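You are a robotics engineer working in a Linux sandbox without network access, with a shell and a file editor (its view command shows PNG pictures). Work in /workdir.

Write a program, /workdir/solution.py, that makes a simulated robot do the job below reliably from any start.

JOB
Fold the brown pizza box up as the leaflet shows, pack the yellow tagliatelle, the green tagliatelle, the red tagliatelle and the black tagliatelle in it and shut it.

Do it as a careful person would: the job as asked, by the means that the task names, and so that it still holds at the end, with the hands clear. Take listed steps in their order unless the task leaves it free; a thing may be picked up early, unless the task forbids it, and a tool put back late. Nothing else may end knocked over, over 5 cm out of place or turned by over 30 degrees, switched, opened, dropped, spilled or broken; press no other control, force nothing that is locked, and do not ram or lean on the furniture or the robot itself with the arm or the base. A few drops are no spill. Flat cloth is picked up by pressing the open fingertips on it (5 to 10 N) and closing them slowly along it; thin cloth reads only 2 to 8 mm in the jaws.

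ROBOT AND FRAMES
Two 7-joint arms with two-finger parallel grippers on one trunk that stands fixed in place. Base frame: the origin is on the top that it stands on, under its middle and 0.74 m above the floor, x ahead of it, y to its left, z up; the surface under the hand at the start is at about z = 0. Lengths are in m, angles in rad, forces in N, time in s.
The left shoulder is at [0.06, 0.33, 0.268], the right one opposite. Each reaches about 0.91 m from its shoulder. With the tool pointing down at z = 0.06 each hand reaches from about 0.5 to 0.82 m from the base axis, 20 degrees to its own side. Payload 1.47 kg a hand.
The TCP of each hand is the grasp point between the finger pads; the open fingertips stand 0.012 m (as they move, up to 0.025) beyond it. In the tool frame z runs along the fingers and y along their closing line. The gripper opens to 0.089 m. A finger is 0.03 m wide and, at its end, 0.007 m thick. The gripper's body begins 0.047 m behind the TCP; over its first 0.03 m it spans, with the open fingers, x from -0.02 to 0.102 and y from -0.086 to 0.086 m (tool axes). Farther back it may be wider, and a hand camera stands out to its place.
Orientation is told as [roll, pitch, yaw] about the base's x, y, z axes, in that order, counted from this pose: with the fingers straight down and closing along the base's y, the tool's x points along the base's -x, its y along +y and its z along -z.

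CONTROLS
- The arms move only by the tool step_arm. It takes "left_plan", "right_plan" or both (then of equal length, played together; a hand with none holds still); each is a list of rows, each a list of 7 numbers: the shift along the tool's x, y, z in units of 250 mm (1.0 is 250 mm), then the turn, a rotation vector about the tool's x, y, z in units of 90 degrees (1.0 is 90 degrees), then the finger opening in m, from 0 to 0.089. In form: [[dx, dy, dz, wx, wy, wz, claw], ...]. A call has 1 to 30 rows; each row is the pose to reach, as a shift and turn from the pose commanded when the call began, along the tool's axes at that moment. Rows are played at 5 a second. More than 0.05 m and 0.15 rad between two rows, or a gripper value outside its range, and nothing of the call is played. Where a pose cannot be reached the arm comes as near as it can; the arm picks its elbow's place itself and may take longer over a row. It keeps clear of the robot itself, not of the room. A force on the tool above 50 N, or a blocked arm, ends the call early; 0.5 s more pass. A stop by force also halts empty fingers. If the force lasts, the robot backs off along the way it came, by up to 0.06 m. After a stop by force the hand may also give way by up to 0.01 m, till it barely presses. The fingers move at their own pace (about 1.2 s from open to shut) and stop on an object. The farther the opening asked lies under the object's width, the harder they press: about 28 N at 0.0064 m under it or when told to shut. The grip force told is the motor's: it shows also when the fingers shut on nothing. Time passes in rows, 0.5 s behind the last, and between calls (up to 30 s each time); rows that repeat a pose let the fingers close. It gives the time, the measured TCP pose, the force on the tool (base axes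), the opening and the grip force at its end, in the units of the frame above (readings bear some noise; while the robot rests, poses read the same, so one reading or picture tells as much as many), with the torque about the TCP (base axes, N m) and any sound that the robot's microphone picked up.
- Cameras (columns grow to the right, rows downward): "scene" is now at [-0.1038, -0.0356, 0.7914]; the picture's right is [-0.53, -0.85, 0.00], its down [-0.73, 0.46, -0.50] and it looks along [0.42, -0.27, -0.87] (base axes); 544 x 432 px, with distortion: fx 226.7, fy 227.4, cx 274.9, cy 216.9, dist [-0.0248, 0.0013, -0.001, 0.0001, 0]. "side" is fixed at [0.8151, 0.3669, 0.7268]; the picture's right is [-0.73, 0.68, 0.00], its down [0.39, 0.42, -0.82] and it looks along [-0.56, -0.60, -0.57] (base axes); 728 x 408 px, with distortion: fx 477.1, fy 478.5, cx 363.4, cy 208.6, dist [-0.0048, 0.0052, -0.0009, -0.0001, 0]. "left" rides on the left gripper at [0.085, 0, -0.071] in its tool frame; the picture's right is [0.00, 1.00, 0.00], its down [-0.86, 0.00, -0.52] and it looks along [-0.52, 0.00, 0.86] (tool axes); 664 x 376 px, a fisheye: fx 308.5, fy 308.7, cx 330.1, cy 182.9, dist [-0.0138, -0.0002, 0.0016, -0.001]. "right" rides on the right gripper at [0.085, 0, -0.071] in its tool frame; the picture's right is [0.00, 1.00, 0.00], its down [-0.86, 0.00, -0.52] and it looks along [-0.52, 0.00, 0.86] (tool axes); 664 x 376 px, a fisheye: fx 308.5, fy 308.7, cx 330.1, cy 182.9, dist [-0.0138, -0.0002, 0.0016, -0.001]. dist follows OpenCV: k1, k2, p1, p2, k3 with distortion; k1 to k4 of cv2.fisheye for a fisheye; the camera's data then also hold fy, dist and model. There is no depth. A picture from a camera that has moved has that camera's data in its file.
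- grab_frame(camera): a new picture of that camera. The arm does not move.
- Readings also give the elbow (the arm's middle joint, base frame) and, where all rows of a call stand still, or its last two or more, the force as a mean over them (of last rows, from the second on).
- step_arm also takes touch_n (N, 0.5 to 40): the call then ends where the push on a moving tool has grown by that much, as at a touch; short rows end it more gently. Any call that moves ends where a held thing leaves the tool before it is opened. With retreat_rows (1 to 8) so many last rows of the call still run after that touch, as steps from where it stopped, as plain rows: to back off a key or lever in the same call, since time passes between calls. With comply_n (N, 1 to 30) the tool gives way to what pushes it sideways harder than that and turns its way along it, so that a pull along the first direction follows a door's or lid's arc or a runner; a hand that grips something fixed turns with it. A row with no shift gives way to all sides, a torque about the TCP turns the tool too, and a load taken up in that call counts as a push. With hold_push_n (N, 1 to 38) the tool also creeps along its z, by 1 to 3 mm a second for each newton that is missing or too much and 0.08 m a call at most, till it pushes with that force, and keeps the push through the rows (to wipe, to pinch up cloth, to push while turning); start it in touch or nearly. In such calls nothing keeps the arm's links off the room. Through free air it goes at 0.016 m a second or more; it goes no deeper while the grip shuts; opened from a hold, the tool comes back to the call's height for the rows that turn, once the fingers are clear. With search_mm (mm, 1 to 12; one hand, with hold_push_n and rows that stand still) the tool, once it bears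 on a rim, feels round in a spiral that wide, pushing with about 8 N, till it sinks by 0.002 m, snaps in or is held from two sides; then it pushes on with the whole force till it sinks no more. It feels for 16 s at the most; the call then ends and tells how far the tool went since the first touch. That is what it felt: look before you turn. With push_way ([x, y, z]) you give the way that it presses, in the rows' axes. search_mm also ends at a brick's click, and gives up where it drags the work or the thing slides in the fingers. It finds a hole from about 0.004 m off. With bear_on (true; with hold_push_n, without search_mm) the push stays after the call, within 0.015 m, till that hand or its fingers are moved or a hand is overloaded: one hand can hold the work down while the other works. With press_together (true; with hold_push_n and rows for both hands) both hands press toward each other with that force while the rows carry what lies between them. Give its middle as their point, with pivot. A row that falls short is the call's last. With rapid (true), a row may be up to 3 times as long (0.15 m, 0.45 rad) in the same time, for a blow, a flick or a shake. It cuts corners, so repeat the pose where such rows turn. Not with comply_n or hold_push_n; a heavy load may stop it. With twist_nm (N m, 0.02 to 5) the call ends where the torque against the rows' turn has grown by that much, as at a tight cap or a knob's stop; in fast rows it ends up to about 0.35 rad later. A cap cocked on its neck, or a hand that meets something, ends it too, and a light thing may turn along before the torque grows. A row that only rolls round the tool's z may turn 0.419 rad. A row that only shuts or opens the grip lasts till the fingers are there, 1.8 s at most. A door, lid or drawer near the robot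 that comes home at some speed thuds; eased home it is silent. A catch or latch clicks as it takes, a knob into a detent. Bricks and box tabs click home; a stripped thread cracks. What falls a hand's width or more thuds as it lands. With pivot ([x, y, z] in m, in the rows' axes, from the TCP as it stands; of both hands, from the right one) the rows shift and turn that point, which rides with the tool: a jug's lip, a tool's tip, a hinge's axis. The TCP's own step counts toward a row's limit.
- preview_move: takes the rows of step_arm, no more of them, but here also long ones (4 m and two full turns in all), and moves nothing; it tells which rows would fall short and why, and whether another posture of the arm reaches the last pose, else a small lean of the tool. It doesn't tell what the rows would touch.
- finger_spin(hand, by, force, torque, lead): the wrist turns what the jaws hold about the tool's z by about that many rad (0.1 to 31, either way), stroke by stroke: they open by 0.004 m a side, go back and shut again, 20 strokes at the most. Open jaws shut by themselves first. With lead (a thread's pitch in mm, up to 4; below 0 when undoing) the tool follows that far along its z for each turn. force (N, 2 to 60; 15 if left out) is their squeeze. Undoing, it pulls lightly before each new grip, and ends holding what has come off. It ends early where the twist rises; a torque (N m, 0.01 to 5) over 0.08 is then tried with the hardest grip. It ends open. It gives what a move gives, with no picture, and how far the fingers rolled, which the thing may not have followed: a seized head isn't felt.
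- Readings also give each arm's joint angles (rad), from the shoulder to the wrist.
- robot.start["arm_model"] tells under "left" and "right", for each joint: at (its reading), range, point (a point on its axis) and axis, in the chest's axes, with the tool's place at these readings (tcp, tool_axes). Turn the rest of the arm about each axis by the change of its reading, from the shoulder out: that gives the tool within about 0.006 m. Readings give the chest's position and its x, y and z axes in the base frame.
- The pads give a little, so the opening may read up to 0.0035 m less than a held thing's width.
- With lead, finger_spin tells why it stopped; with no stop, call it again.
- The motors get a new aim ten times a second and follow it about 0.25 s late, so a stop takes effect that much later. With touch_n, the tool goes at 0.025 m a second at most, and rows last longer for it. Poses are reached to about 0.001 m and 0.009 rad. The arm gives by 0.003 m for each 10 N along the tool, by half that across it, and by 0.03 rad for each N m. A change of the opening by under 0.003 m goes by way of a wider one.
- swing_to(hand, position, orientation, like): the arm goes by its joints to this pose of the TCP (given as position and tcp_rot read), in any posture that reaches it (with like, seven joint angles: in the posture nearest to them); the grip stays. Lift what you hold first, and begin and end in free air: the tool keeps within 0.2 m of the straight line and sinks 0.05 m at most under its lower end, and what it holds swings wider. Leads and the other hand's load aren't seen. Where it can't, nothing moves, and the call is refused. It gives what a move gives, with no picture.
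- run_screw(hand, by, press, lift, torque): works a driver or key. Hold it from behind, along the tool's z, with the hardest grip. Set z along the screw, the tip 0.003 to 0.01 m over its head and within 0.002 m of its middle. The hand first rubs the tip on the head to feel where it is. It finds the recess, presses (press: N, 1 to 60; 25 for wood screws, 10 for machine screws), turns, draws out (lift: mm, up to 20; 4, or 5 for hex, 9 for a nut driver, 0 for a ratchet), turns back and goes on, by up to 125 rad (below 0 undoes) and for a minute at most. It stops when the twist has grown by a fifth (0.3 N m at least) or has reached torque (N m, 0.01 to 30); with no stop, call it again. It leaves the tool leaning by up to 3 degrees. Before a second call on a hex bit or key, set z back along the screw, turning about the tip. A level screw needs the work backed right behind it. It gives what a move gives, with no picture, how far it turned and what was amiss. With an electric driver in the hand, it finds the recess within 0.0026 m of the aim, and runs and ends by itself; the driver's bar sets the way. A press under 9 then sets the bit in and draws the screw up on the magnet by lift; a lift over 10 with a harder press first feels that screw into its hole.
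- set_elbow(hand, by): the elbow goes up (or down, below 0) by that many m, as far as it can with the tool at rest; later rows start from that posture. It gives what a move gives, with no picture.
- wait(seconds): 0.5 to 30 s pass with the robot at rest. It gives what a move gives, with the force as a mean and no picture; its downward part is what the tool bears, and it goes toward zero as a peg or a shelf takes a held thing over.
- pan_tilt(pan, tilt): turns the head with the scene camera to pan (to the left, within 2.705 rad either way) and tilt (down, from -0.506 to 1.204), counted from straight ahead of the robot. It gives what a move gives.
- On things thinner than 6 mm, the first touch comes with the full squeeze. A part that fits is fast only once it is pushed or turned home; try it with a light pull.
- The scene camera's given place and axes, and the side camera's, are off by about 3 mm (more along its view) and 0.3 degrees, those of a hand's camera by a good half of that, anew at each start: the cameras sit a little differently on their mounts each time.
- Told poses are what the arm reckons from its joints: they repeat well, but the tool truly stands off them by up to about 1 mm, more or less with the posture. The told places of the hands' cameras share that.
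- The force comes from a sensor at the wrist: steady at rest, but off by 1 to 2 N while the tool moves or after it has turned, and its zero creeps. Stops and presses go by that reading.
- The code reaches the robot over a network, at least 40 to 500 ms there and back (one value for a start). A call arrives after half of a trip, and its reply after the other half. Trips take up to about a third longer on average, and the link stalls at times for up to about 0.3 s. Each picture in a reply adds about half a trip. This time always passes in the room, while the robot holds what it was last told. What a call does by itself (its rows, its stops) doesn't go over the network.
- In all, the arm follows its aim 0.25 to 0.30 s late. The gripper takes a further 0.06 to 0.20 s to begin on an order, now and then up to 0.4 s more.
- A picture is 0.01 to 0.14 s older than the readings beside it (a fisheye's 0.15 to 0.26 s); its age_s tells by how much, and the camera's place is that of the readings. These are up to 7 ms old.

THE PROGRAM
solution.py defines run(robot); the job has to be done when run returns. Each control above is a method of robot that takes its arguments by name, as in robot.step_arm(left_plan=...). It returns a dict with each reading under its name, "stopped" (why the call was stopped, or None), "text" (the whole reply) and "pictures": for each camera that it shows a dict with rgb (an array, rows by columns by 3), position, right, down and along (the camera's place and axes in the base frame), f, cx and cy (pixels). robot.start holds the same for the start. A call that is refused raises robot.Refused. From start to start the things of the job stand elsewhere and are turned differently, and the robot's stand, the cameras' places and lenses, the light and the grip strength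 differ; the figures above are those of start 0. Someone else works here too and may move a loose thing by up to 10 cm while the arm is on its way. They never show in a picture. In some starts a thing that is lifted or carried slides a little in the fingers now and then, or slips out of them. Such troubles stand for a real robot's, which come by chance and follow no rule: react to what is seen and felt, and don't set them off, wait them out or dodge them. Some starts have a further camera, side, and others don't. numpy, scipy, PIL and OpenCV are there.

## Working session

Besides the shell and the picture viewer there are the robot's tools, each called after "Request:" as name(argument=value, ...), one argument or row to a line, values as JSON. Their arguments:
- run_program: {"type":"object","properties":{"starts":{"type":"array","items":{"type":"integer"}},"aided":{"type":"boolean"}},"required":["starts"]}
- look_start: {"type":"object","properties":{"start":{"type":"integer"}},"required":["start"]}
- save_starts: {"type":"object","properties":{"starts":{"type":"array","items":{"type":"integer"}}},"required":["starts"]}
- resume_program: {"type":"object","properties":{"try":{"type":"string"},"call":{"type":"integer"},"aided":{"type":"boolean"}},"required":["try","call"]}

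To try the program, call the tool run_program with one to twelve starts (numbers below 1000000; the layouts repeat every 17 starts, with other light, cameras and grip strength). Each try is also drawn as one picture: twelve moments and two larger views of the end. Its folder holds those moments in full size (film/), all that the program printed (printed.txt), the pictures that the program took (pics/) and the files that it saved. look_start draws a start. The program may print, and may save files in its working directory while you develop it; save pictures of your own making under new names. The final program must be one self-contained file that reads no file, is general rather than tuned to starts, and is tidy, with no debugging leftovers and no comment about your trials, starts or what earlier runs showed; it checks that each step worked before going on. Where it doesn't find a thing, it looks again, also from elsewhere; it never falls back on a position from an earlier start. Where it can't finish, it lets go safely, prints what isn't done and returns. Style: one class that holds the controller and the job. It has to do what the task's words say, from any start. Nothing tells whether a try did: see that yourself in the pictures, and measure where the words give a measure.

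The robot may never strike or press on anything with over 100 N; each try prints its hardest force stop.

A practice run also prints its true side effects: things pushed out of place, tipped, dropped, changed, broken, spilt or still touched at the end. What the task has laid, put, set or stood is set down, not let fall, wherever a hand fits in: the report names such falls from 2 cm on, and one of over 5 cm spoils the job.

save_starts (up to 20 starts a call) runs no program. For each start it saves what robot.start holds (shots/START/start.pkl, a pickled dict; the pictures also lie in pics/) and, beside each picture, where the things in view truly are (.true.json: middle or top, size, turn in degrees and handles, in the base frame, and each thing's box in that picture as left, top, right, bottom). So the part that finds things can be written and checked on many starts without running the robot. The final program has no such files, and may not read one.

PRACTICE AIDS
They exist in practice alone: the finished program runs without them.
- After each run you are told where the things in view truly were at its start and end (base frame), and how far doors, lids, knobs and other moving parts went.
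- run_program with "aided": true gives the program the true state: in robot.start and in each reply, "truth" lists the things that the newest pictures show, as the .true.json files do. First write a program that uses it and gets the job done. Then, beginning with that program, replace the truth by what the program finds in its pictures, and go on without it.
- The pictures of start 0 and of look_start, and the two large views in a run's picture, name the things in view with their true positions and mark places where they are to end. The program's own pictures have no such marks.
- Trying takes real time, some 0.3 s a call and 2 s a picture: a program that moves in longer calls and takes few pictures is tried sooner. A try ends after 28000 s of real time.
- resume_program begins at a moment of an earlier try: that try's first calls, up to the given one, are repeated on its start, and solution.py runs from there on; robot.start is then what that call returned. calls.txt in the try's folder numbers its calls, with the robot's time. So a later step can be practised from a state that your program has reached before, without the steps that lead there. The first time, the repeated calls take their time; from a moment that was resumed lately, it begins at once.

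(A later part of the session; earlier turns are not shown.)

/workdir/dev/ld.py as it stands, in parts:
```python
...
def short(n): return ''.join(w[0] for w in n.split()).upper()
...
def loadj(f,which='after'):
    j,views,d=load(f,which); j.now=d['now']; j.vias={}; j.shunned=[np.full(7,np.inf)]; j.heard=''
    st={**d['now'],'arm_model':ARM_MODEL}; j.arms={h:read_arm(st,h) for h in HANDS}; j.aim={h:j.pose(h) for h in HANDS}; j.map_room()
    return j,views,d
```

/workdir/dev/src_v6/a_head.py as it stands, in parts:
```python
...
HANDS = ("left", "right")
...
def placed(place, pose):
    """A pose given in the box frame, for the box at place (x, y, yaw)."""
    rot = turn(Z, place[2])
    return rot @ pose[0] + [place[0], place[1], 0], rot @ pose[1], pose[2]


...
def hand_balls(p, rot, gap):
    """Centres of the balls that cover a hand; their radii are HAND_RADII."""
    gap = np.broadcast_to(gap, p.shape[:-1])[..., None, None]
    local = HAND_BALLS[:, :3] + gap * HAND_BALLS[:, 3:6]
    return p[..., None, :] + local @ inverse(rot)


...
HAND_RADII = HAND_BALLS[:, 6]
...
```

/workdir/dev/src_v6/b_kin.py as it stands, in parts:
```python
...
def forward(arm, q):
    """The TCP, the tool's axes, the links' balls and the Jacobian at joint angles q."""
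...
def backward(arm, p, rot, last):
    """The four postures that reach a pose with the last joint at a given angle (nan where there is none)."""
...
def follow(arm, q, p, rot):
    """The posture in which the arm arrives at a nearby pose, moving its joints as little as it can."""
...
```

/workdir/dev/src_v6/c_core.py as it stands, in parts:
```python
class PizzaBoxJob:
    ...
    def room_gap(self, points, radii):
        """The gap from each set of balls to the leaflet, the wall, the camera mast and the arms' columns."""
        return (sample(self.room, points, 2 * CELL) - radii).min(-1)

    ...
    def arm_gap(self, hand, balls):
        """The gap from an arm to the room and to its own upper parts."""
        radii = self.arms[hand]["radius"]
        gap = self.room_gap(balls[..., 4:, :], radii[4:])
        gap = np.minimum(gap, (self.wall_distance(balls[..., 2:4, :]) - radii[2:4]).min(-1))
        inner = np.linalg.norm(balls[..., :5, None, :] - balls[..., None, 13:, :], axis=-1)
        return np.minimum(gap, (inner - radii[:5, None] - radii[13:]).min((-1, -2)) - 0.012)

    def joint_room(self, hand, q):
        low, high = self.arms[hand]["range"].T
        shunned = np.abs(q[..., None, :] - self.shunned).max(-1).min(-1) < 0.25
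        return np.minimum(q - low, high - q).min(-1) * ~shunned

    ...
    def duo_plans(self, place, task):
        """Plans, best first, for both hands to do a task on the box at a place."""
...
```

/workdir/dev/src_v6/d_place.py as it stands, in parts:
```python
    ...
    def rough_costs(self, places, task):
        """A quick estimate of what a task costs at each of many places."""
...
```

```bash
cd /workdir; cat src/f_see.py; cat dev/aid.py
```

```text
    # ---- seeing ----

    def look_from(self, point, hands=HANDS, height=0.5):
        """Holds a hand's camera straight over a point; lists the hand that got there, if any."""
        yaws = np.arange(12) * np.pi / 6
        rots = turn(Z, yaws) @ TOOL_DOWN @ turn(Y, LENS_TILT)
        strokes = [[(np.array([*point[:2], height]) - rot @ LENS, rot, WIDE)] for rot in rots]
        for plan in self.solo_plans(strokes, hands, np.abs(np.sin(yaws)))[:3]:
            if self.arrange(plan.goals, {plan.hand: WIDE}):
                self.trace("lookout", point, plan.hand, plan.stroke, round(plan.cost, 2))
                return [plan.hand]
        return []

    def shot(self, camera, picture=None):
        """A picture, and the pixels in it that the robot doesn't hide."""
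        picture = picture or self.robot.grab_frame(camera=camera)["pictures"][camera]
        centres = [self.balls(hand, self.joints(hand), self.pose(hand)[2]) for hand in HANDS]
        radii = [self.arms[hand]["radius"] for hand in HANDS]
        for p, rot, gap in map(self.pose, HANDS):
            centres.append(p + (FINGER_BALLS * [1, gap / 2 + 0.004, 1] + fingertip(gap) * Z) @ rot.T)
            radii.append(np.full(len(FINGER_BALLS), 0.01))
        for a, b, radius in self.fixed_parts():
            centres.append(np.linspace(a, b, int(np.linalg.norm(np.subtract(b, a)) / radius) + 2))
            radii.append(np.full(len(centres[-1]), radius))
        return camera, picture, uncovered(picture, np.vstack(centres), np.concatenate(radii))

    def view(self, camera, picture, clear):
        return View(camera, picture, layers(picture, self.tints[camera], clear), 1.0 if camera in HANDS else 0.4)

    def views(self, *cameras):
        return [self.view(*self.shot(camera)) for camera in cameras]

    def survey(self):
        """Looks down on the table from several points till everything on it is found."""
        shots = [self.shot(*entry) for entry in self.now["pictures"].items() if entry[0] in CAMERAS]
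        self.map_room()
        for hand in HANDS:
            self.shift(hand, max(HEADROOM + 0.05 - self.tip(hand)[2], 0) * Z)
        for count, point in enumerate(LOOKOUTS, 1):
            shots += [self.shot(hand) for hand in self.look_from(point, [("right",), ("left",), HANDS][min(count, 3) - 1])]
            if count >= 4 and self.find_all(shots):
                self.map_room()
                return
        raise Hitch("the box and the leaflet are not to be seen")

    def find_all(self, shots):
        """Finds the table, the leaflet, the blank, the nests and whatever else lies about."""
        for camera in {shot[0] for shot in shots}:
            self.tints[camera] = table_tint([picture for name, picture, _ in shots if name == camera])
        views = [self.view(*shot) for shot in shots]
        green = sum(lay_out(view, MAP, table=1).area for view in views)
        top = ndimage.binary_opening(green > 0.5 + sum(lay_out(view, MAP, floor=0.5).area for view in views), iterations=3)
        if top.sum() < 1000:
            return False
        parts = ndimage.label(ndimage.binary_dilation(top, iterations=25))[0]
        top &= parts == np.bincount(parts[top]).argmax()
        centre, size, yaw = cv2.minAreaRect(MAP[top][:, :2].astype("f4"))
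        yaw = (yaw + 90 * (size[0] > size[1]) + 90) % 180 - 90
        self.table = np.array([*centre, np.radians(yaw), *np.sort(size) / 2 + CELL / 2])
        inside = self.table_margin(MAP) > 0
        sheets = [lay_out(view, MAP, paper=0.6, floor=0.3, table=-1) for view in views]
        leaflet, paper = locate([sheet._replace(area=np.minimum(sheet.area, inside)) for sheet in sheets], leaflet_solids(HOME))
        sheets = [lay_out(view, MAP, box=1) for view in views]
        open_to = [cover(sheet, leaflet_solids(leaflet)) == 0 for sheet in sheets]
        blank = carried(SLABS, panel_frames(HOME, {}))
        place, card = locate([sheet._replace(area=sheet.area * seen * inside) for sheet, seen in zip(sheets, open_to)], blank)
        self.trace("support", paper, card)
        if min(paper, card) < 30000:
            return False
        other = sum(lay_out(view, MAP, seen=1, table=-1).area * seen for view, seen in zip(views, open_to))
        under = ndimage.binary_dilation(cover(sheets[0], standing(blank, place)))
        loose = ndimage.binary_opening((other > 0.5) & (other > 2 * green) & inside & ~under, np.ones((3, 3)))
        self.leaflet, self.place, self.clutter = leaflet, place, np.maximum(ndimage.distance_transform_edt(~loose) - 0.5, 0) * CELL
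        self.fit_box(views)
        for colour in NEST_SPOTS:
            self.find_nest(colour, views)
        loose &= 2 * sum(lay_out(view, MAP, card=1).area for view in views) < other
        for foot in self.nests.values():
            loose &= np.linalg.norm(MAP - foot, axis=-1) > 0.05
        self.odds = MAP[ndimage.binary_opening(loose, np.ones((3, 3)))]
        return True

    def past_leaflet(self, sheet):
        """Blanks out what the leaflet hides, unless the camera is right beside it."""
        hidden = cover(sheet, leaflet_solids(self.leaflet)) * (sheet.eye[2] > LEAFLET[2])
        return sheet._replace(area=sheet.area * (hidden == 0))

    def seek_nest(self, colour, views):
        """Finds a nest in the views at hand, or else by looking down from one point after another."""
        points = iter([self.nests.get(colour, self.place), self.place, *LOOKOUTS])
        while not self.find_nest(colour, views):
            point = next(points, None)
            if point is None:
                raise Hitch(f"the {colour} tagliatelle is not to be seen")
            views = self.views("scene", *self.look_from(point))

    def look(self, tag, views=()):
        """Brings what is known about the box up to date; gives the views."""
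        views = [*views, *self.views("scene", *HANDS)]
        self.fit_box(views)
        return views

    def inspect(self):
        """Takes a thorough look at the box, from either end."""
        views = []
        for depth in (-0.16, 0.2):
            views += self.views(*self.look_from(standing(depth * Y, self.place), height=0.36))
        return self.look("inspect", views[:-1])

    def find_nest(self, colour, views):
        """Finds a nest by its colour, and by the colour around it whether it stands on the table, the board or the box."""
        def evidence(grid):
            sheets = [self.past_leaflet(lay_out(view, grid, seen=-1, **{colour: 2})) for view in views]
            return [sheet._replace(area=sheet.area * np.clip(4 * unit(sheet.eye - grid)[..., 2] - 1.6, 0, 1).astype("f4"))
                    for sheet in sheets]

        votes = sum(np.maximum(sheet.area, 0.15 * sheet.area) for sheet in evidence(MAP + 0.02 * Z))
        votes = cv2.GaussianBlur(votes, (0, 0), 1.5) - cv2.GaussianBlur(np.maximum(votes, 0), (0, 0), 5)
        votes *= (self.table_margin(MAP) > 0.01) * (leaflet_distance(self.leaflet, MAP) > 0.01)
        if colour in self.nests:
            votes *= 1 + np.exp(-(np.linalg.norm(MAP - self.nests[colour], axis=-1) / 0.1) ** 2)
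        foot = MAP.reshape(-1, 3)[votes.argmax()]
        ring = foot + turn(Z, np.arange(24).reshape(4, 6) * np.pi / 12) @ X * 0.036
        card, table = np.sum([view.weight * np.sum(seen_at(view, ring, "card", "table"), (1, 2)) for view in views], 0)
        on_box = any(cv2.pointPolygonTest(outline[:, :2].astype("f4"), foot[:2], False) > 0
                     for outline in outlines(self.place, self.folds).values() if outline[:, 2].max() < 0.01)
        level = CARD if on_box else BOARD if card > table else 0.0
        sheets = evidence(table_grid(foot, 0.1, 0.001))
        foot, _ = climb(lambda foot: support(sheets, nest_solid(foot)), foot + level * Z, 0.008 * np.eye(3)[:2], 4)
        inside, near = ([support([sheet._replace(area=np.maximum(sheet.area, 0))], solid) for sheet in sheets]
                        for solid in (nest_solid(foot), 1.8 * nest_solid(HOME) + foot))
        self.trace("nest", colour, foot, votes.max(), np.round(inside), np.round(near))
        if sum(inside) < max(1000, 0.7 * sum(near)):
            return False
        self.nests[colour] = foot
        return True

    def box_sheets(self, views):
        """What the views tell about the box around its place. The leaflet's drawings and the board look like card."""
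        grid, sheets = table_grid(standing(0.08 * Y, self.place), 0.52, 0.004), []
        corners = np.vstack(list(outlines(self.place, self.folds).values()))
        for view in views:
            area, rims = (cv2.GaussianBlur(layer, (0, 0), 0.8) for layer in seen_at(view, grid, "box", "rim"))
            sheet = Sheet(view.picture["position"], grid[0, 0, :2], 0.004, area)
            leaflet = ndimage.binary_dilation(cover(sheet, leaflet_solids(self.leaflet)), iterations=2)
            hides = leaflet_distance(self.leaflet, np.linspace(sheet.eye, corners, 40)[:-2]).min() < 0
            trust = view.weight * ~(leaflet & (hides | (area > 0))) * ((area < 0) | (sample(self.clutter, grid) > 0.005))
            sheets.append(sheet._replace(area=trust * np.minimum(area, 0.6 * area), rims=RIM_WEIGHT * trust * rims))
        return sheets

    def guess_box(self, views):
        """Roughly the place and the folds that best explain the views, as one row of numbers."""
        expected = np.r_[self.place, [self.folds[name] for name in FOLDS]]
        doubt, sheets = np.r_[0.01, 0.01, 0.04, np.full(len(FOLDS), 10.0)], self.box_sheets(views)
        hidden = PANELS if self.folds["lid"] > 45 else [name for name in PANELS if "inner wall" in self.done and "front" in name]
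        rims = {name: points for name, points in RIMS.items() if name in self.bent and name not in hidden or name == "base"}

        def score(values):
            frames = panel_frames(values[:3], dict(zip(FOLDS, values[3:])))
            return (support(sheets, carried(SLABS, frames), carried(rims, frames))
                    - PRIOR * np.log1p(np.abs(values - expected) / doubt).sum())

        axes, moves = np.eye(len(expected)), turn(Z, self.place[2]).T
        moves[2] = 4 * (Z + 0.07 * moves[0])
        moves = moves @ axes[:3]
        best, top = climb(score, expected, 0.024 * moves, 4)
        for guess in FOLD_GUESSES:
            if set(guess) <= self.touched and (len(guess) > 1 or len(self.touched) < 3):
                values = best.copy()
                values[[3 + FOLDS.index(name) for name in guess]] = list(guess.values())
                best, top = max((best, top), (values, score(values)), key=lambda entry: entry[1])
        return climb(score, best, np.vstack([0.004 * moves, 8 * axes[3:][self.loose_folds()]]), 2)[0]

    def loose_folds(self):
        """Tells for each fold whether it has been worked on since it was last known, and stands free."""
        return np.array([name in self.touched and (len(self.touched) < 3 or name in ("front wall", "lid")) for name in FOLDS])

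    def fit_box(self, views):
        """Fits the box to its outline in the views, and learns on the way how the cameras sit on their mounts."""
        values, loose = self.guess_box(views), self.loose_folds()
        count, jumped = len(values), np.linalg.norm((values[:3] - self.place) * [1, 1, 0.3]) > 0.012
        prior = np.r_[values[:3] if jumped else self.place, values[3:], self.mounts]
        doubt = np.r_[0.004, 0.004, 0.02, np.where(loose, 6.0, [2.5 if name in self.bent else 0.7 for name in FOLDS])]
        stiffness = linalg.block_diag(np.diag(doubt ** -2), np.linalg.inv(self.mount_doubt))
        values = np.r_[values, self.mounts]

        def edges_at(values):
            return carried(EDGES, panel_frames(values[:3], dict(zip(FOLDS, values[3:]))))

        for tolerance in (0.005, 0.003, 0.002, 0.0012, 0.0012):
            edges, nudges = edges_at(values), 0.01 * np.diag(doubt)
            solids = carried(SLABS, panel_frames(values[:3], dict(zip(FOLDS, values[3:]))))
            motion = np.stack([(edges_at(values[:count] + nudge) - edges)[:, 0] / nudge.sum() for nudge in nudges], -1)
            normal, pull = stiffness.copy(), stiffness @ (prior - values)
            for view in views:
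                mount = count + 6 * CAMERAS.index(view.camera) + np.arange(6)
                axes = np.array([view.picture[key] for key in ("right", "down", "along")])
                eye, spin = view.picture["position"] + values[mount[:3]] @ axes, values[mount[3:]] @ axes
                turned = dict(zip(("right", "down", "along"), axes + np.cross(spin, axes)), position=eye)
                chosen, across, offset, pixel = outline_offsets(view._replace(picture={**view.picture, **turned}), solids, edges)
                rows = np.zeros((len(chosen), len(values)))
                rows[:, :count] = np.einsum("nk,nkp->np", across, motion[chosen])
                rows[:, mount] = -np.hstack([across @ axes.T, np.cross(edges[chosen, 0] - eye, across) @ axes.T])
                weight = 1 / (EDGE_NOISE ** 2 + (3 * pixel) ** 2) / (1 + (offset / (tolerance + pixel)) ** 2) ** 2
                normal += rows.T @ (rows * weight[:, None])
                pull += rows.T @ (offset * weight)
            values = values + np.linalg.solve(normal, pull)
        covariance = np.linalg.inv(normal)
        self.place, self.mounts = values[:3], values[count:]
        self.mount_doubt = covariance[count:, count:] + (MOUNT_DRIFT * np.diag(MOUNT_DOUBT)) ** 2
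        self.folds.update(zip(FOLDS, np.where(loose, values[3:count], prior[3:count])))
        return np.sqrt(np.diag(covariance)[:3])


import time,pickle,json
np.set_printoptions(linewidth=200,suppress=True,precision=3)
def short(n): return ''.join(w[0] for w in n.split()).upper()
class Dev(PizzaBoxJob):
    """Logging and the truth beside the job."""
    verbose=False; record=True; loud=False
    def __init__(s,robot):
        if 'arm_model' not in robot.start: robot.start['arm_model']=ARM_MODEL
        super().__init__(robot)
        s.known={}; s.tfolds=dict(s.folds); s.tplace=None; s.t0=time.time(); s.shots=0; s.fake=type(robot).__name__=='Fake'; s.last={}
        s.digest(robot.start.get('truth',[]))
    def log(s,*a,when=True):
        if not when: return
        if s.fake or s.loud: print('%.0f'%s.now['clock'],*a)
        else: open('trace.txt','a').write(' '.join(map(str,('%.0f !'%s.now['clock'],)+a))+'\n')
    def trace(s,*a):
        if s.verbose: s.log('  ',*a)
        elif not s.fake: open('trace.txt','a').write(' '.join(map(str,('%.0f'%s.now['clock'],)+a))+'\n')
    def digest(s,truth):
        d={t['name']:t for t in truth}; s.known.update(d)
        for k,t in d.items():
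            if 'now' in t: s.tfolds[k[16:]]=t['now']
        if 'brown pizza box' in d:
            b=d['brown pizza box']; o=np.array(b['centre'][:2]); yaw=np.radians(b['yaw']); num=den=0
            fr=panel_frames((0,0,0),s.tfolds)
            for k,t in d.items():
                n=k[16:]
                if 'pivot' in t and n in('lid flap','lid','wall top','back wall','front wall'):
                    R,sh=fr[n]; m=(R@PANELS[n][1]+sh)[:2]; v=np.array(t['pivot'][:2])-o; w=m@m
                    if w>0.005: num+=w*np.clip(wrap(np.arctan2(v[1],v[0])-np.arctan2(m[1],m[0])-yaw),-0.012,0.012); den+=w
            yaw+=num/(den+0.005)
            if s.tplace is not None: yaw=s.tplace[2]+wrap(yaw-s.tplace[2])
            s.tplace=np.array([*o,yaw])
        return d
    def snap(s,cams):
        pics={}; truth=[]
        for c in cams:
            r=s.robot.grab_frame(camera=c); truth+=r.get('truth',[]); pics.update(r.get('pictures',{}))
        s.digest(truth); return pics,truth
    def changes(s):
        out=' '.join('%s=%.0f'%(short(k),v) for k,v in s.tfolds.items() if abs(v-s.last.get(k,0))>1.6)
        s.last.update({k:v for k,v in s.tfolds.items() if abs(v-s.last.get(k,0))>1.6}); return out
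    def peek(s,tag,cam):
        if s.fake or 'truth' not in s.robot.start: return
        s.snap((cam,)); s.trace(' ',tag,s.changes(),'F',s.force(cam).round() if cam in HANDS else '')
    def state(s):
        return dict(q={h:s.joints(h).tolist() for h in HANDS},gap={h:s.aim[h][2] for h in HANDS},place=np.array(s.place).tolist(),folds=dict(s.folds),leaflet=np.array(s.leaflet).tolist(),table=np.array(s.table).tolist(),
                    nests={k:list(v) for k,v in s.nests.items()},tplace=np.array(s.tplace).tolist(),tfolds=dict(s.tfolds),clock=s.now['clock'],known=s.known)
class Seeing(Dev):
    """The real thing; the truth, if there is any, is only logged."""
    def __init__(s,robot):
        super().__init__(robot); s.aided='truth' in robot.start; s.recent=[]; s.errs=[]
    def shot(s,camera,picture=None):
        if picture is None:
            r=s.robot.grab_frame(camera=camera); s.digest(r.get('truth',[])); picture=r['pictures'][camera]
        out=super().shot(camera,picture); s.recent.append((camera,{**picture,'rgb':cv2.imencode('.png',picture['rgb'])[1]},np.packbits(out[2])))
        return out
    def belief(s):
        return pickle.loads(pickle.dumps({k:getattr(s,k) for k in KEEP}))
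    def fit_box(s,views):
        before=s.belief(); sd=super().fit_box(views); s.sd=sd*[1000,1000,57.3]; s.before=before; return sd
    def dump(s,tag,n):
        if s.record: pickle.dump(dict(tag=tag,shots=s.recent[-n:],before=s.before,after=s.belief(),now={k:v for k,v in s.now.items() if k not in('pictures','truth')},tplace=s.tplace,tfolds=dict(s.tfolds),known=s.known),open('look%03d.pkl'%s.shots,'wb'))
        s.recent=s.recent[-3:]; s.shots+=1
        d=(s.place-s.before['place'])*[1000,1000,57.3]; moved='moved %s'%d.round(1) if np.abs(d*[1,1,4]).max()>(6 if tag.startswith('before') else 14) and tag!='survey' else ''
        if s.aided:
            e=np.r_[seen_from(s.tplace,s.place*[1,1,0])[:2]*1000,np.degrees(wrap(s.place[2]-s.tplace[2]))]; s.errs.append(e)
            bad=' '.join('%s %.0f/%.0f'%(short(k),v,s.tfolds[k]) for k,v in s.folds.items() if abs(v-s.tfolds[k])>(20 if 'ear' in k else 8))
            err='ERR %s'%e.round(1) if np.abs(e*[1,1,4]).max()>3.5 else ''; ch=s.changes()
        else:
            bad=err=''; s.tfolds=dict(s.folds); ch=s.changes() if not tag.startswith('before') else ''
        (s.log if bad or err or moved or tag=='inspect' else s.trace)(' look',s.shots-1,tag,ch,moved,err,bad and 'BAD '+bad)
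    def survey(s):
        super().survey(); s.dump('survey',len(s.recent))
    def look(s,tag,views=()):
        out=super().look(tag,views); s.dump(tag,len(out)+(tag=='inspect')); return out
    def find_nest(s,colour,views):
        ok=super().find_nest(colour,views); t=s.known.get(colour+' tagliatelle')
        if ok and t:
            e=1000*(s.nests[colour]-[*t['centre'][:2],t['foot_top_z'][0]]); (s.log if np.abs(e).max()>5 else s.trace)('nest error',colour,e.round())
        s.log('NEST NOT FOUND',colour,when=not ok)
        if s.record and len(views)==1: pickle.dump(dict(colour=colour,shots=s.recent[-1:],before=s.belief(),known=s.known),open('nest%03d_%d.pkl'%(s.shots,s.now['clock']),'wb'))
        return ok
KEEP=('place','folds','leaflet','table','clutter','odds','nests','tints','mounts','mount_doubt','bent','touched','done')
class Aided(Dev):
    """For dry runs: no pictures."""
    def survey(s):
        k=s.known; y=k['leaflet']['yaw']
        s.table=np.array([0.168,-0.037,np.radians(45.6),0.345,0.6] if y>-60 else [0.29,0.17 if k['leaflet']['centre'][1]>0.1 else -0.13,0,0.35,0.6])
        s.leaflet=np.array([*k['leaflet']['centre'][:2],np.radians(y)]); s.map_room(); s.place=s.tplace.copy(); s.odds=np.zeros((0,3))
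        s.nests={c:np.array([*k[c+' tagliatelle']['centre'][:2],k[c+' tagliatelle']['foot_top_z'][0]]) for c in NEST_SPOTS}
        d=np.full(MAP.shape[:2],1.0)
        for n,t in k.items():
            if n in('pasta board','crumb tray') or 'tagliatelle' in n:
                l=np.abs(seen_from([*t['centre'][:2],np.radians(t['yaw'])],MAP)[...,:2])-np.array(t['size'][:2])/2
                d=np.minimum(d,np.linalg.norm(np.maximum(l,0),axis=-1))
        s.clutter=d
    def look(s,tag,views=()): return []
    def views(s,*c): return []
    def find_nest(s,c,views): return True
    def put(s,c,hand,tilt):
        super().put(c,hand,tilt); s.nests[c]=standing(np.array([*NEST_SPOTS[c],CARD]),s.place)
```

```bash
cd /workdir; cat src/b_see.py; cat dev/ld.py dev/fake.py dev/dry.sh dev/res.py dev/x0.py dev/x6.py dev/mk.sh dev/tr.sh
```

```text
def tints(rgb):
    """Each pixel's tint (log of red and of blue over green) and its log brightness."""
    light = np.log(cv2.GaussianBlur(rgb.astype("f4"), (0, 0), 0.8) + 6)
    return light[..., ::2] - light[..., 1:2], light[..., 1]


def table_tint(pictures):
    """The tint that a camera gives the table: there the tints of table, card, paper and floor are all common."""
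    tint = np.vstack([tint[light > 3.7] for tint, light in (tints(picture["rgb"]) for picture in pictures)])
    counts = ndimage.gaussian_filter(np.histogram2d(*tint.T, 200, [(-1, 1)] * 2)[0], 2)
    score = sum(weight * np.log(30 + np.roll(counts, np.round(-100 * np.array(TINTS[kind])).astype(int), (0, 1)))
                for kind, weight in (("table", 3), ("card", 1), ("paper", 1), ("floor", 0.5)))
    return np.array(np.unravel_index(score.argmax(), score.shape)) / 100 - 0.995


def project(picture, points):
    """The pixels (column, row) at which a camera shows some points."""
    x, y, z = np.moveaxis((points - picture["position"]) @ np.transpose([picture[k] for k in ("right", "down", "along")]), -1, 0)
    k = picture["dist"]
    if picture["model"] == "fisheye":
        across = np.hypot(x, y) + 1e-9
        angle = np.minimum(np.arctan2(across, z), 1.6)
        scale = angle * np.polyval([*k[3::-1], 1], angle ** 2) / across
        u, v = x * scale, y * scale
    else:
        x, y = (np.clip(value / np.maximum(z, 1e-6), -2, 2) for value in (x, y))
        square = x * x + y * y
        scale = np.polyval([k[4], k[1], k[0], 1], square) + 2 * (k[2] * y + k[3] * x)
        u, v = x * scale + k[3] * square, y * scale + k[2] * square
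    return np.stack([picture["cx"] + picture["f"] * u, picture["cy"] + picture["fy"] * v], -1).astype("f4")


def uncovered(picture, centres, radii):
    """Tells for each pixel that it lies in the camera's image circle and that none of the balls hides it."""
    rows, columns = np.indices(picture["rgb"].shape[:2])
    off_axis = np.hypot(columns - picture["cx"], rows - picture["cy"]) / picture["f"]
    clear = (off_axis < (1.02 if picture["model"] == "fisheye" else 2)).astype(np.uint8)
    for way, radius in zip(centres - picture["position"], radii):
        distance = np.linalg.norm(way)
        if distance > 1.2 * radius and way @ picture["along"] > 0:
            side = unit(np.cross(way, picture["right"])) * radius / np.sqrt(1 - (radius / distance) ** 2)
            rim = picture["position"] + way + turn(way / distance, np.arange(14) * np.pi / 7) @ side
            cv2.fillPoly(clear, [project(picture, rim).round().astype(np.int32)], 0)
    return clear > 0


def layers(picture, table, clear):
    """How strongly each pixel speaks for each kind of thing, given the table's tint."""
    tint, light = tints(picture["rgb"])
    apart = np.array([np.hypot(*np.moveaxis(tint - np.float32(table + known), -1, 0)) for known in TINTS.values()])
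    kinds = apart.argmin(0)
    found = {kind: clear & (kinds == k) for k, kind in enumerate(TINTS)}
    level = np.median(np.r_[light[found["table"] | found["card"]], 4.6])
    found["black"] = (light < level - 0.8) & (found["paper"] | found["floor"])
    for kind in ("paper", "floor"):
        found[kind] &= ~found["black"]
    plain = found["table"] | found["card"] | found["paper"] | found["floor"]
    found["box"] = plain * np.clip((apart[[0, 2, 3]].min(0) - apart[1]) / 0.06, -1, 1)
    slope = np.hypot(*(cv2.Sobel(light, cv2.CV_32F, *way) for way in ((1, 0), (0, 1)))) / 8
    found["rim"] = np.clip(slope / 0.06 - 0.25, 0, 1) * ndimage.binary_erosion(found["card"], iterations=2)
    found["seen"] = clear
    return {kind: layer.astype("f4") for kind, layer in found.items()}


def table_grid(centre, half, cell):
    """Points on the table around a centre, indexed by x and y."""
    steps = np.arange(-half, half, cell)
    return np.stack(np.meshgrid(centre[0] + steps, centre[1] + steps, 0.0, indexing="ij"), -1)[:, :, 0]


def seen_at(view, points, *kinds):
    """A view's layers where it shows a grid of points."""
    pixels = project(view.picture, points)
    return [cv2.remap(view.layers[kind], pixels, None, cv2.INTER_LINEAR) for kind in kinds]


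def lay_out(view, grid, **worth):
    """A sheet on a grid, where each kind of thing that the view shows counts as given."""
    area = sum(value * layer for value, layer in zip(worth.values(), seen_at(view, grid, *worth)))
    return Sheet(view.picture["position"], grid[0, 0, :2], grid[1, 0, 0] - grid[0, 0, 0], view.weight * area)


def shadow(sheet, points):
    """The cells of a sheet behind some points, as its camera sees them."""
    scale = sheet.eye[2] / np.maximum(sheet.eye[2] - points[..., 2:], 0.01)
    return (sheet.eye[:2] + (points[..., :2] - sheet.eye[:2]) * scale - sheet.corner) / sheet.cell


def cover(sheet, solids):
    """Marks the cells of a sheet that lie behind convex solids."""
    covered = np.zeros(sheet.area.shape, np.uint8)
    for corners in (16 * shadow(sheet, solids)[..., ::-1]).round().astype(np.int32):
        cv2.fillConvexPoly(covered, cv2.convexHull(corners), 1, shift=4)
    return covered


def support(sheets, solids, rims=()):
    """How much speaks for convex solids standing there (square mm), and for cut edges running through some points."""
    total = 0.0
    for sheet in sheets:
        covered = cover(sheet, solids)
        total += cv2.mean(sheet.area, covered)[0] * cv2.countNonZero(covered) * (1000 * sheet.cell) ** 2
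        if len(rims):
            total += ndimage.map_coordinates(sheet.rims, shadow(sheet, rims).T, order=1).sum()
    return total


def climb(score, start, steps, rounds):
    """The nearest summit of a score, found by trying each value in turn in ever smaller steps."""
    best, top = np.array(start, float), score(np.array(start, float))
    for scale in 0.5 ** np.arange(rounds):
        for _ in range(3):
            before = top
            for step in scale * steps:
                for sign in (1, -1):
                    origin = top
                    while (value := score(best + sign * step)) > top:
                        best, top = best + sign * step, value
                    if top > origin:
                        break
            if top == before:
                break
    return best, top


def standing(solids, place):
    return solids @ turn(Z, place[2]).T + place * [1, 1, 0]


def locate(sheets, solids):
    """Searches the whole map for the place at which some solids get the most support; gives it and that support."""
    def score(place):
        return support(sheets, standing(solids, place))

    above, evidence, starts = Sheet(1000 * Z, -40 * CELL, CELL, np.empty((81, 81))), sum(sheet.area for sheet in sheets), []
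    for yaw in np.arange(24) * np.pi / 12:
        fit = cv2.filter2D(evidence, -1, cover(above, standing(solids, yaw * Z)).astype("f4"), borderType=cv2.BORDER_CONSTANT)
        starts.append(MAP.reshape(-1, 3)[fit.argmax()] + yaw * Z)
    return max((climb(score, start, np.diag([0.03, 0.03, 0.12]), 5) for start in sorted(starts, key=score)[-6:]),
               key=lambda entry: entry[1])


def carried(shapes, frames):
    """Points that are given on the flat blank for each panel, once the panels stand in their frames."""
    return np.concatenate([points @ frames[name][0].T + frames[name][1] for name, points in shapes.items()])


def outline_offsets(view, solids, edges):
    """Where a view shows the box's outline: for the edge points on it, the way outward and how far off it lies."""
    eye, (point, along, out, up) = view.picture["position"], np.moveaxis(edges, 1, 0)
    across = unit(np.cross(point - eye, along - point))
    across *= np.sign(dot(across, out - point))[:, None]
    face = np.sign(dot(across, up - point))[:, None] * (up - point)
    sheet = Sheet(eye, point[:, :2].mean(0) - 0.6, 0.0015, np.empty((800, 800)))
    beyond = shadow(sheet, point + face + 0.003 * across)
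    chosen = np.flatnonzero(ndimage.map_coordinates(cover(sheet, solids), beyond.T, order=0, cval=1) == 0)
    if not len(chosen):
        return chosen, across[chosen], np.zeros(0), np.zeros(0)
    pixel, steps = np.linalg.norm(point - eye, axis=1)[chosen] / view.picture["f"], np.arange(-18, 19)
    line = (point + face)[chosen, None] + (pixel[:, None] * steps)[..., None] * across[chosen, None]
    windows = np.lib.stride_tricks.sliding_window_view(seen_at(view, line, "box")[0], 9, axis=1)
    fall = windows @ np.array([1, 1, 1, 0.5, 0, -0.5, -1, -1, -1]) / 7
    best = (fall - 0.015 * np.abs(steps[4:-4])).argmax(1)
    rows = np.arange(len(chosen))
    offset, good = pixel * (steps[4:-4][best] + windows[rows, best].sum(1) / 2), fall[rows, best] > 0.8
    return chosen[good], across[chosen[good]], offset[good], pixel[good]


def leaflet_solids(place):
    """The corners of the leaflet's foot and of its face."""
    wide, deep, high = np.array(LEAFLET) / [2, 2, 1]
    ends = [[(-deep, 0), (deep, 0)], [(-deep, 0), (high * np.tan(LEAFLET_LEAN) - deep, high)]]
    return standing(np.array([[(x, y, z) for x in (-wide, wide) for y, z in sheet] for sheet in ends]), place)


def nest_solid(foot):
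    ring = turn(Z, np.arange(16) * np.pi / 8) @ X * NEST_RADIUS
    return np.vstack([ring + 0.001 * Z, 0.93 * ring + NEST_HEIGHT * Z])[None] + foot


def card_shapes():
    """For each panel: its convex slabs, points on its cut edges, and points all round with their own axes."""
    slabs, rims, edges = {}, {}, {}
    for name, (_, crease, out, outline) in PANELS.items():
        parts = [outline[4:8], outline[:4], outline[8:]] if name == "inner wall" else [outline]
        slabs[name] = np.array([np.vstack([np.resize(part, (7, 3)) + side * CARD / 2 * Z for side in (1, -1)]) for part in parts])
        points = subdivided(outline, 0.006)
        along = np.roll(points, -1, 0) - points
        points = points + along / 2
        outward = np.cross(along, Z) * np.sign(np.cross(points - outline.mean(0), along)[:, 2].sum())
        edges[name] = np.stack([points, points + along, points + outward, points + CARD / 2 * Z], 1)
        rims[name] = points[((points - crease) @ out > 0.008) & (name.split()[-1] in BENDS)]
    return slabs, rims, edges


SLABS, RIMS, EDGES = card_shapes()
import sys,glob,pickle,os
os.environ['OMP_NUM_THREADS']='1'
exec(compile(''.join(open(f).read() for f in sorted(glob.glob('/workdir/src/*.py'))),'src','exec'))
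np.set_printoptions(linewidth=200,suppress=True,precision=3)
def short(n): return ''.join(w[0] for w in n.split()).upper()
class Off(PizzaBoxJob):
    def __init__(s): s.locked=False
    def trace(s,*a): pass
    def log(s,*a,**k): pass
def load(f,which='before'):
    d=pickle.load(open(f,'rb')); j=Off()
    for k,v in d[which].items(): setattr(j,k,v)
    views=[]
    for cam,pic,clear in d['shots']:
        pic={**pic,'rgb':cv2.imdecode(pic['rgb'],1)}; h,w=pic['rgb'].shape[:2]
        views.append(j.view(cam,pic,np.unpackbits(clear)[:h*w].reshape(h,w)>0))
    return j,views,d
exec(open('/workdir/dev/model.py').read())
def loadj(f,which='after'):
    j,views,d=load(f,which); j.now=d['now']; j.vias={}; j.shunned=[np.full(7,np.inf)]; j.heard=''
    st={**d['now'],'arm_model':ARM_MODEL}; j.arms={h:read_arm(st,h) for h in HANDS}; j.aim={h:j.pose(h) for h in HANDS}; j.map_room()
    return j,views,d
import sys,pickle,json,glob,time
import numpy as np
class Fake:
    class Refused(Exception): pass
    def __init__(s,n,ns):
        s.ns=ns; s.start=pickle.load(open('/workdir/shots/%d/start.pkl'%n,'rb')); tr={}
        for f in glob.glob('/workdir/shots/%d/pics/*.true.json'%n):
            for t in json.load(open(f))['things']: tr[t['name']]=t
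        s.start['truth']=list(tr.values()); s.state=dict(s.start); s.state['truth']=[]; s.arms={h:ns['read_arm'](s.start,h) for h in('left','right')}
    def set(s,h,q):
        p,R=s.ns['forward'](s.arms[h],q)[:2]; s.state[h+'_joint angles']=list(q); s.state[h+'_position']=list(p)
        s.state[h+'_tcp_rot']=list(s.ns['Rotation'].from_matrix(R@s.ns['TOOL_DOWN']).as_euler('xyz'))
    def swing_to(s,hand,position,orientation,like):
        s.state['clock']+=0.9+np.abs(np.array(like)-s.state[hand+'_joint angles']).max()/0.88; s.set(hand,np.array(like)); return dict(s.state)
    def step_arm(s,left_plan=None,right_plan=None,**kw):
        Rot=s.ns['Rotation']
        for h,rows in(('left',left_plan),('right',right_plan)):
            if rows is None: continue
            q=np.array(s.state[h+'_joint angles']); p,R=s.ns['forward'](s.arms[h],q)[:2]
            for r in rows: q=s.ns['follow'](s.arms[h],q,p+R@np.array(r[:3])*0.25,R@Rot.from_rotvec(np.array(r[3:6])*np.pi/2).as_matrix())
            g=rows[-1][6]; s.set(h,q); s.state[h+'_opening']=0.054 if g==0.049 else max(g,0.001); s.state[h+'_grasp_force']=10*(g==0.049); s.state['text']='click'; s.state['clock']+=0.6+0.2*len(rows); s.state[h+'_contact_force']=[0,0,25]
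        return dict(s.state)
    def wait(s,seconds):
        s.state["clock"]+=seconds; return dict(s.state)
    def grab_frame(s,camera): return {'truth':[]}
if __name__=='__main__':
    ns={}; exec(compile(open('/workdir/solution.py').read(),'/workdir/solution.py','exec'),ns); ns['Dev'].verbose=len(sys.argv)>2; ns['Aided'].press=lambda s,h,hold,push:s.play(h,hold[1:]); ns['Aided'].pry=lambda s,h,o,l:(s.play(h,s.edge_stroke(*o,[(l,0.01),(l/2,l)])),0)[1]; ns['run'](Fake(int(sys.argv[1]),ns))
#!/bin/bash
# dry runs of the given layouts, summarised
mkdir -p /tmp/dry; cd /tmp/dry
echo "$@" | tr ' ' '\n' | OMP_NUM_THREADS=1 xargs -P 2 -I{} sh -c 'python /workdir/dev/fake.py {} v > {}.txt 2>&1'
for n in "$@"; do echo "$n: drags $(grep -c ' drag ' $n.txt) slides $(grep -c ' slide ' $n.txt) noroute $(grep -c 'NO ROUTE' $n.txt) hitch $(grep -c HITCH $n.txt) | $(grep STEP $n.txt | sed -E 's/.*STEP [a-z ]+ ([0-9.]+) .*/\1/' | tr '\n' ' ')| $(tail -2 $n.txt | tr '\n' ' ' | sed 's/The box is folded, packed and shut./OK/' | cut -c1-150)"; done
"""python dev/res.py run look xfile: builds solution.py that resumes with the belief after that look."""
import sys,pickle,base64,zlib,subprocess,glob
d=pickle.load(open('/workdir/runs/%s/look%03d.pkl'%(sys.argv[1],int(sys.argv[2])),'rb'))
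b=base64.b64encode(zlib.compress(pickle.dumps({k:d[k] for k in('after','tplace','tfolds','known')}))).decode()
open('/tmp/xr.py','w').write('''
import base64,zlib
BELIEF=pickle.loads(zlib.decompress(base64.b64decode(%r)))
def resumed(robot,loud=True):
    j=Seeing(robot); j.loud=loud; j.aided=True
    for k,v in BELIEF['after'].items(): setattr(j,k,v)
    j.tplace=BELIEF['tplace']; j.tfolds=BELIEF['tfolds']; j.known=BELIEF['known']; j.last=dict(j.tfolds); j.map_room(); j.shots=100
    return j
'''%b+open(sys.argv[3]).read())
subprocess.run(['/workdir/dev/mk.sh','/tmp/xr.py'])
print(d['tag'],d['now']['clock'],d['after']['place'],d['tplace'])
def run(robot):
    j=(Aided if type(robot).__name__=='Fake' else Seeing)(robot); j.run(); print('real',round(time.time()-j.t0),'sim',round(j.now['clock']))
    if getattr(j,'errs',None): print('rms',np.sqrt((np.array(j.errs)**2).mean(0)))
def run(robot):
    j=resumed(robot); h='left'; j.aim[h]=(j.pose(h)[0]-0.0057*Z,j.pose(h)[1],0.0); print(j.tip(h),j.force(h),j.aim[h][1][:,2])
    def rep(tag): j.snap((h,)); print(tag,(1000*j.tip(h)).round(1),j.force(h),j.now[h+'_moment'],(j.tplace*[1000,1000,57.3]).round(1),j.changes())
    rep('start')
    for way,n in (((0,-1,0),4),((0,1,0),5),((1,0,0),5),((0,-1,0),9)):
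        for k in range(n):
            ok=j.try_move(h,[(j.aim[h][0]+0.005*np.array(way),*j.aim[h][1:])],step=0.003); rep(str(way))
            if not ok or np.linalg.norm(j.force(h))>40: break
#!/bin/bash
cd /workdir; cat src/*.py dev/model.py dev/aid.py $1 > solution.py; python -c "import ast;ast.parse(open('solution.py').read())"
#!/bin/bash
# merged log of a run: dev/tr.sh run from to [grep -v pattern]
cat /workdir/runs/$1/printed.txt /workdir/runs/$1/trace.txt 2>/dev/null | grep -E '^[0-9]+ ' | sort -s -n -k1,1 | awk -v a=${2:-0} -v b=${3:-99999} '$1>=a && $1<=b' | grep -v -E "candidate|leaflet [0-9]{1,3} |nest error|floor |press |lookout|${4:-zzzz}" | cut -c1-${W:-150}
```

```bash
cd /workdir; ls runs | tail -12; W=140 dev/tr.sh 053_start59 560 2000 | tail -22; ls runs/053_start59 | tail -5
```

```text
050_start48
051_start39
052_start34
053_start51
053_start53
053_start57
053_start59
053_start61
053_start62
053_start63
053_start64
054_start63
642  look 34 after RLW=90   
642 here None inf
642 ! HITCH there is no room to work on the box
666 !  look 35 inspect    
666 here None inf
666 ! HITCH there is no room to work on the box
674 !  look 36 inspect    
674 here None inf
674 ! HITCH there is no room to work on the box
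681 !  look 37 inspect    
681 here None inf
681 ! HITCH there is no room to work on the box
689 !  look 38 inspect    
689 here None inf
689 ! HITCH there is no room to work on the box
696 !  look 39 inspect    
696 here None inf
696 ! HITCH there is no room to work on the box
703 !  look 40 inspect    
703 here None inf
703 ! HITCH there is no room to work on the box
710 !  look 41 inspect    
look041.pkl
pics
printed.txt
solution.py
trace.txt
```

```bash
cd /workdir; cat > /tmp/c1.py <<'EOF'
exec(open('/workdir/dev/ld.py').read())
import time
j,views,d=loadj('/workdir/runs/053_start59/look034.pkl')
print(j.place*[1,1,57.3], j.leaflet*[1,1,57.3], j.table, {short(k):round(v) for k,v in j.folds.items()})
task=j.task('back wall',j.folds)
print(len(task.strokes),len(task.holds))
# why do postures fail?
def diag(hand,strokes):
    arm=j.arms[hand]
    keys = np.unique(np.linspace(0, len(strokes[0]) - 1, 8).round().astype(int))
    p, rot, gap = (np.array([[stroke[k][i] for k in keys] for stroke in strokes]) for i in range(3))
    able = np.flatnonzero(j.room_gap(hand_balls(p, rot, gap), HAND_RADII).min(1) > 0)
    q = backward(arm, p[able, 0, None], rot[able, 0, None], np.linspace(-2.85, 2.85, 20))
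    which = np.broadcast_to(able[:, None], q.shape[:-1]).ravel(); q=q.reshape(-1,7)
    good = (j.joint_room(hand, q) > 0.1) & (np.abs(q[:, 1]) < 1.25) & (np.abs(q[:, 2]) < 1.9)
    which,q=which[good],q[good]; path=[q]
    if not len(q): print(hand,'able',len(able),'none'); return
    for k in range(1,len(keys)): path.append(follow(arm,path[-1],p[which,k],rot[which,k]))
    path=np.stack(path,1); tcp,axes,links,_=forward(arm,path)
    balls=np.concatenate([links,hand_balls(tcp,axes,gap[which])],-2)
    clear,room=j.arm_gap(hand,balls).min(1),j.joint_room(hand,path).min(1); conv=np.linalg.norm(tcp-p[which],axis=-1).max(1)<0.002
    lo,hi=arm['range'].T; viol=((path<lo+0.08)|(path>hi-0.08)).any(1).sum(0)
    print(hand,'able',len(able),'ik',len(q),'clear',(clear>0).sum(),'room',(room>0.08).sum(),'conv',conv.sum(),'all',((clear>0)&(room>0.08)&conv).sum(),'viol',viol)
print(j.arms['left']['range'].T)
for pl in [j.place,(0.3,0,0),(0.3,0,np.pi),(0.3,0,np.pi/2),(0.3,0,-np.pi/2),(0.4,0,np.pi/2),(0.2,0,-np.pi/2)]:
    pl=np.array(pl,float); print(pl)
    S=[[placed(pl,p) for p in s] for s in task.strokes]
    for h in HANDS: diag(h,S)
    pp=j.duo_plans(pl,task); print('  ->',[round(p.cost,2) for p in pp], j.rough_costs(pl[None],task))
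EOF
python /tmp/c1.py
```

```text
[  0.195   0.152 -62.187] [  0.411  -0.142 276.856] [ 0.295 -0.14   0.     0.35   0.605] {'B': 0, 'FW': 90, 'WT': 81, 'IW': 99, 'BW': 0, 'L': 0, 'LF': 66, 'RS': 86, 'RFE': 84, 'RBE': 84, 'RLW': 89, 'LS': 91, 'LFE': 84, 'LBE': 84, 'LLW': 91}
8 50
[[-3.054 -2.025 -3.054 -0.052 -3.054 -1.658 -3.054]
 [ 3.054  2.059  3.054  2.95   3.054  3.107  3.054]]
[ 0.195  0.152 -1.085]
left able 4 ik 33 clear 6 room 21 conv 28 all 6 viol [3 0 2 0 4 3 3]
right able 4 none
  -> [] [0.512]
[0.3 0.  0. ]
left able 4 ik 21 clear 1 room 0 conv 10 all 0 viol [ 0  0  5  9 20 21  8]
right able 4 ik 5 clear 3 room 2 conv 1 all 1 viol [1 0 0 3 0 0 0]
  -> [] [inf]
[0.3   0.    3.142]
left able 4 ik 5 clear 0 room 1 conv 1 all 0 viol [1 0 0 3 0 0 1]
right able 4 ik 13 clear 0 room 0 conv 8 all 0 viol [ 0  0  2  8 13 13  4]
  -> [] [inf]
[0.3   0.    1.571]
left able 0 none
right able 0 none
  -> [] [inf]
[ 0.3    0.    -1.571]
left able 0 none
right able 0 none
  -> [] [inf]
[0.4   0.    1.571]
left able 0 none
right able 0 none
  -> [] [inf]
[ 0.2    0.    -1.571]
left able 0 none
right able 0 none
  -> [] [inf]
```

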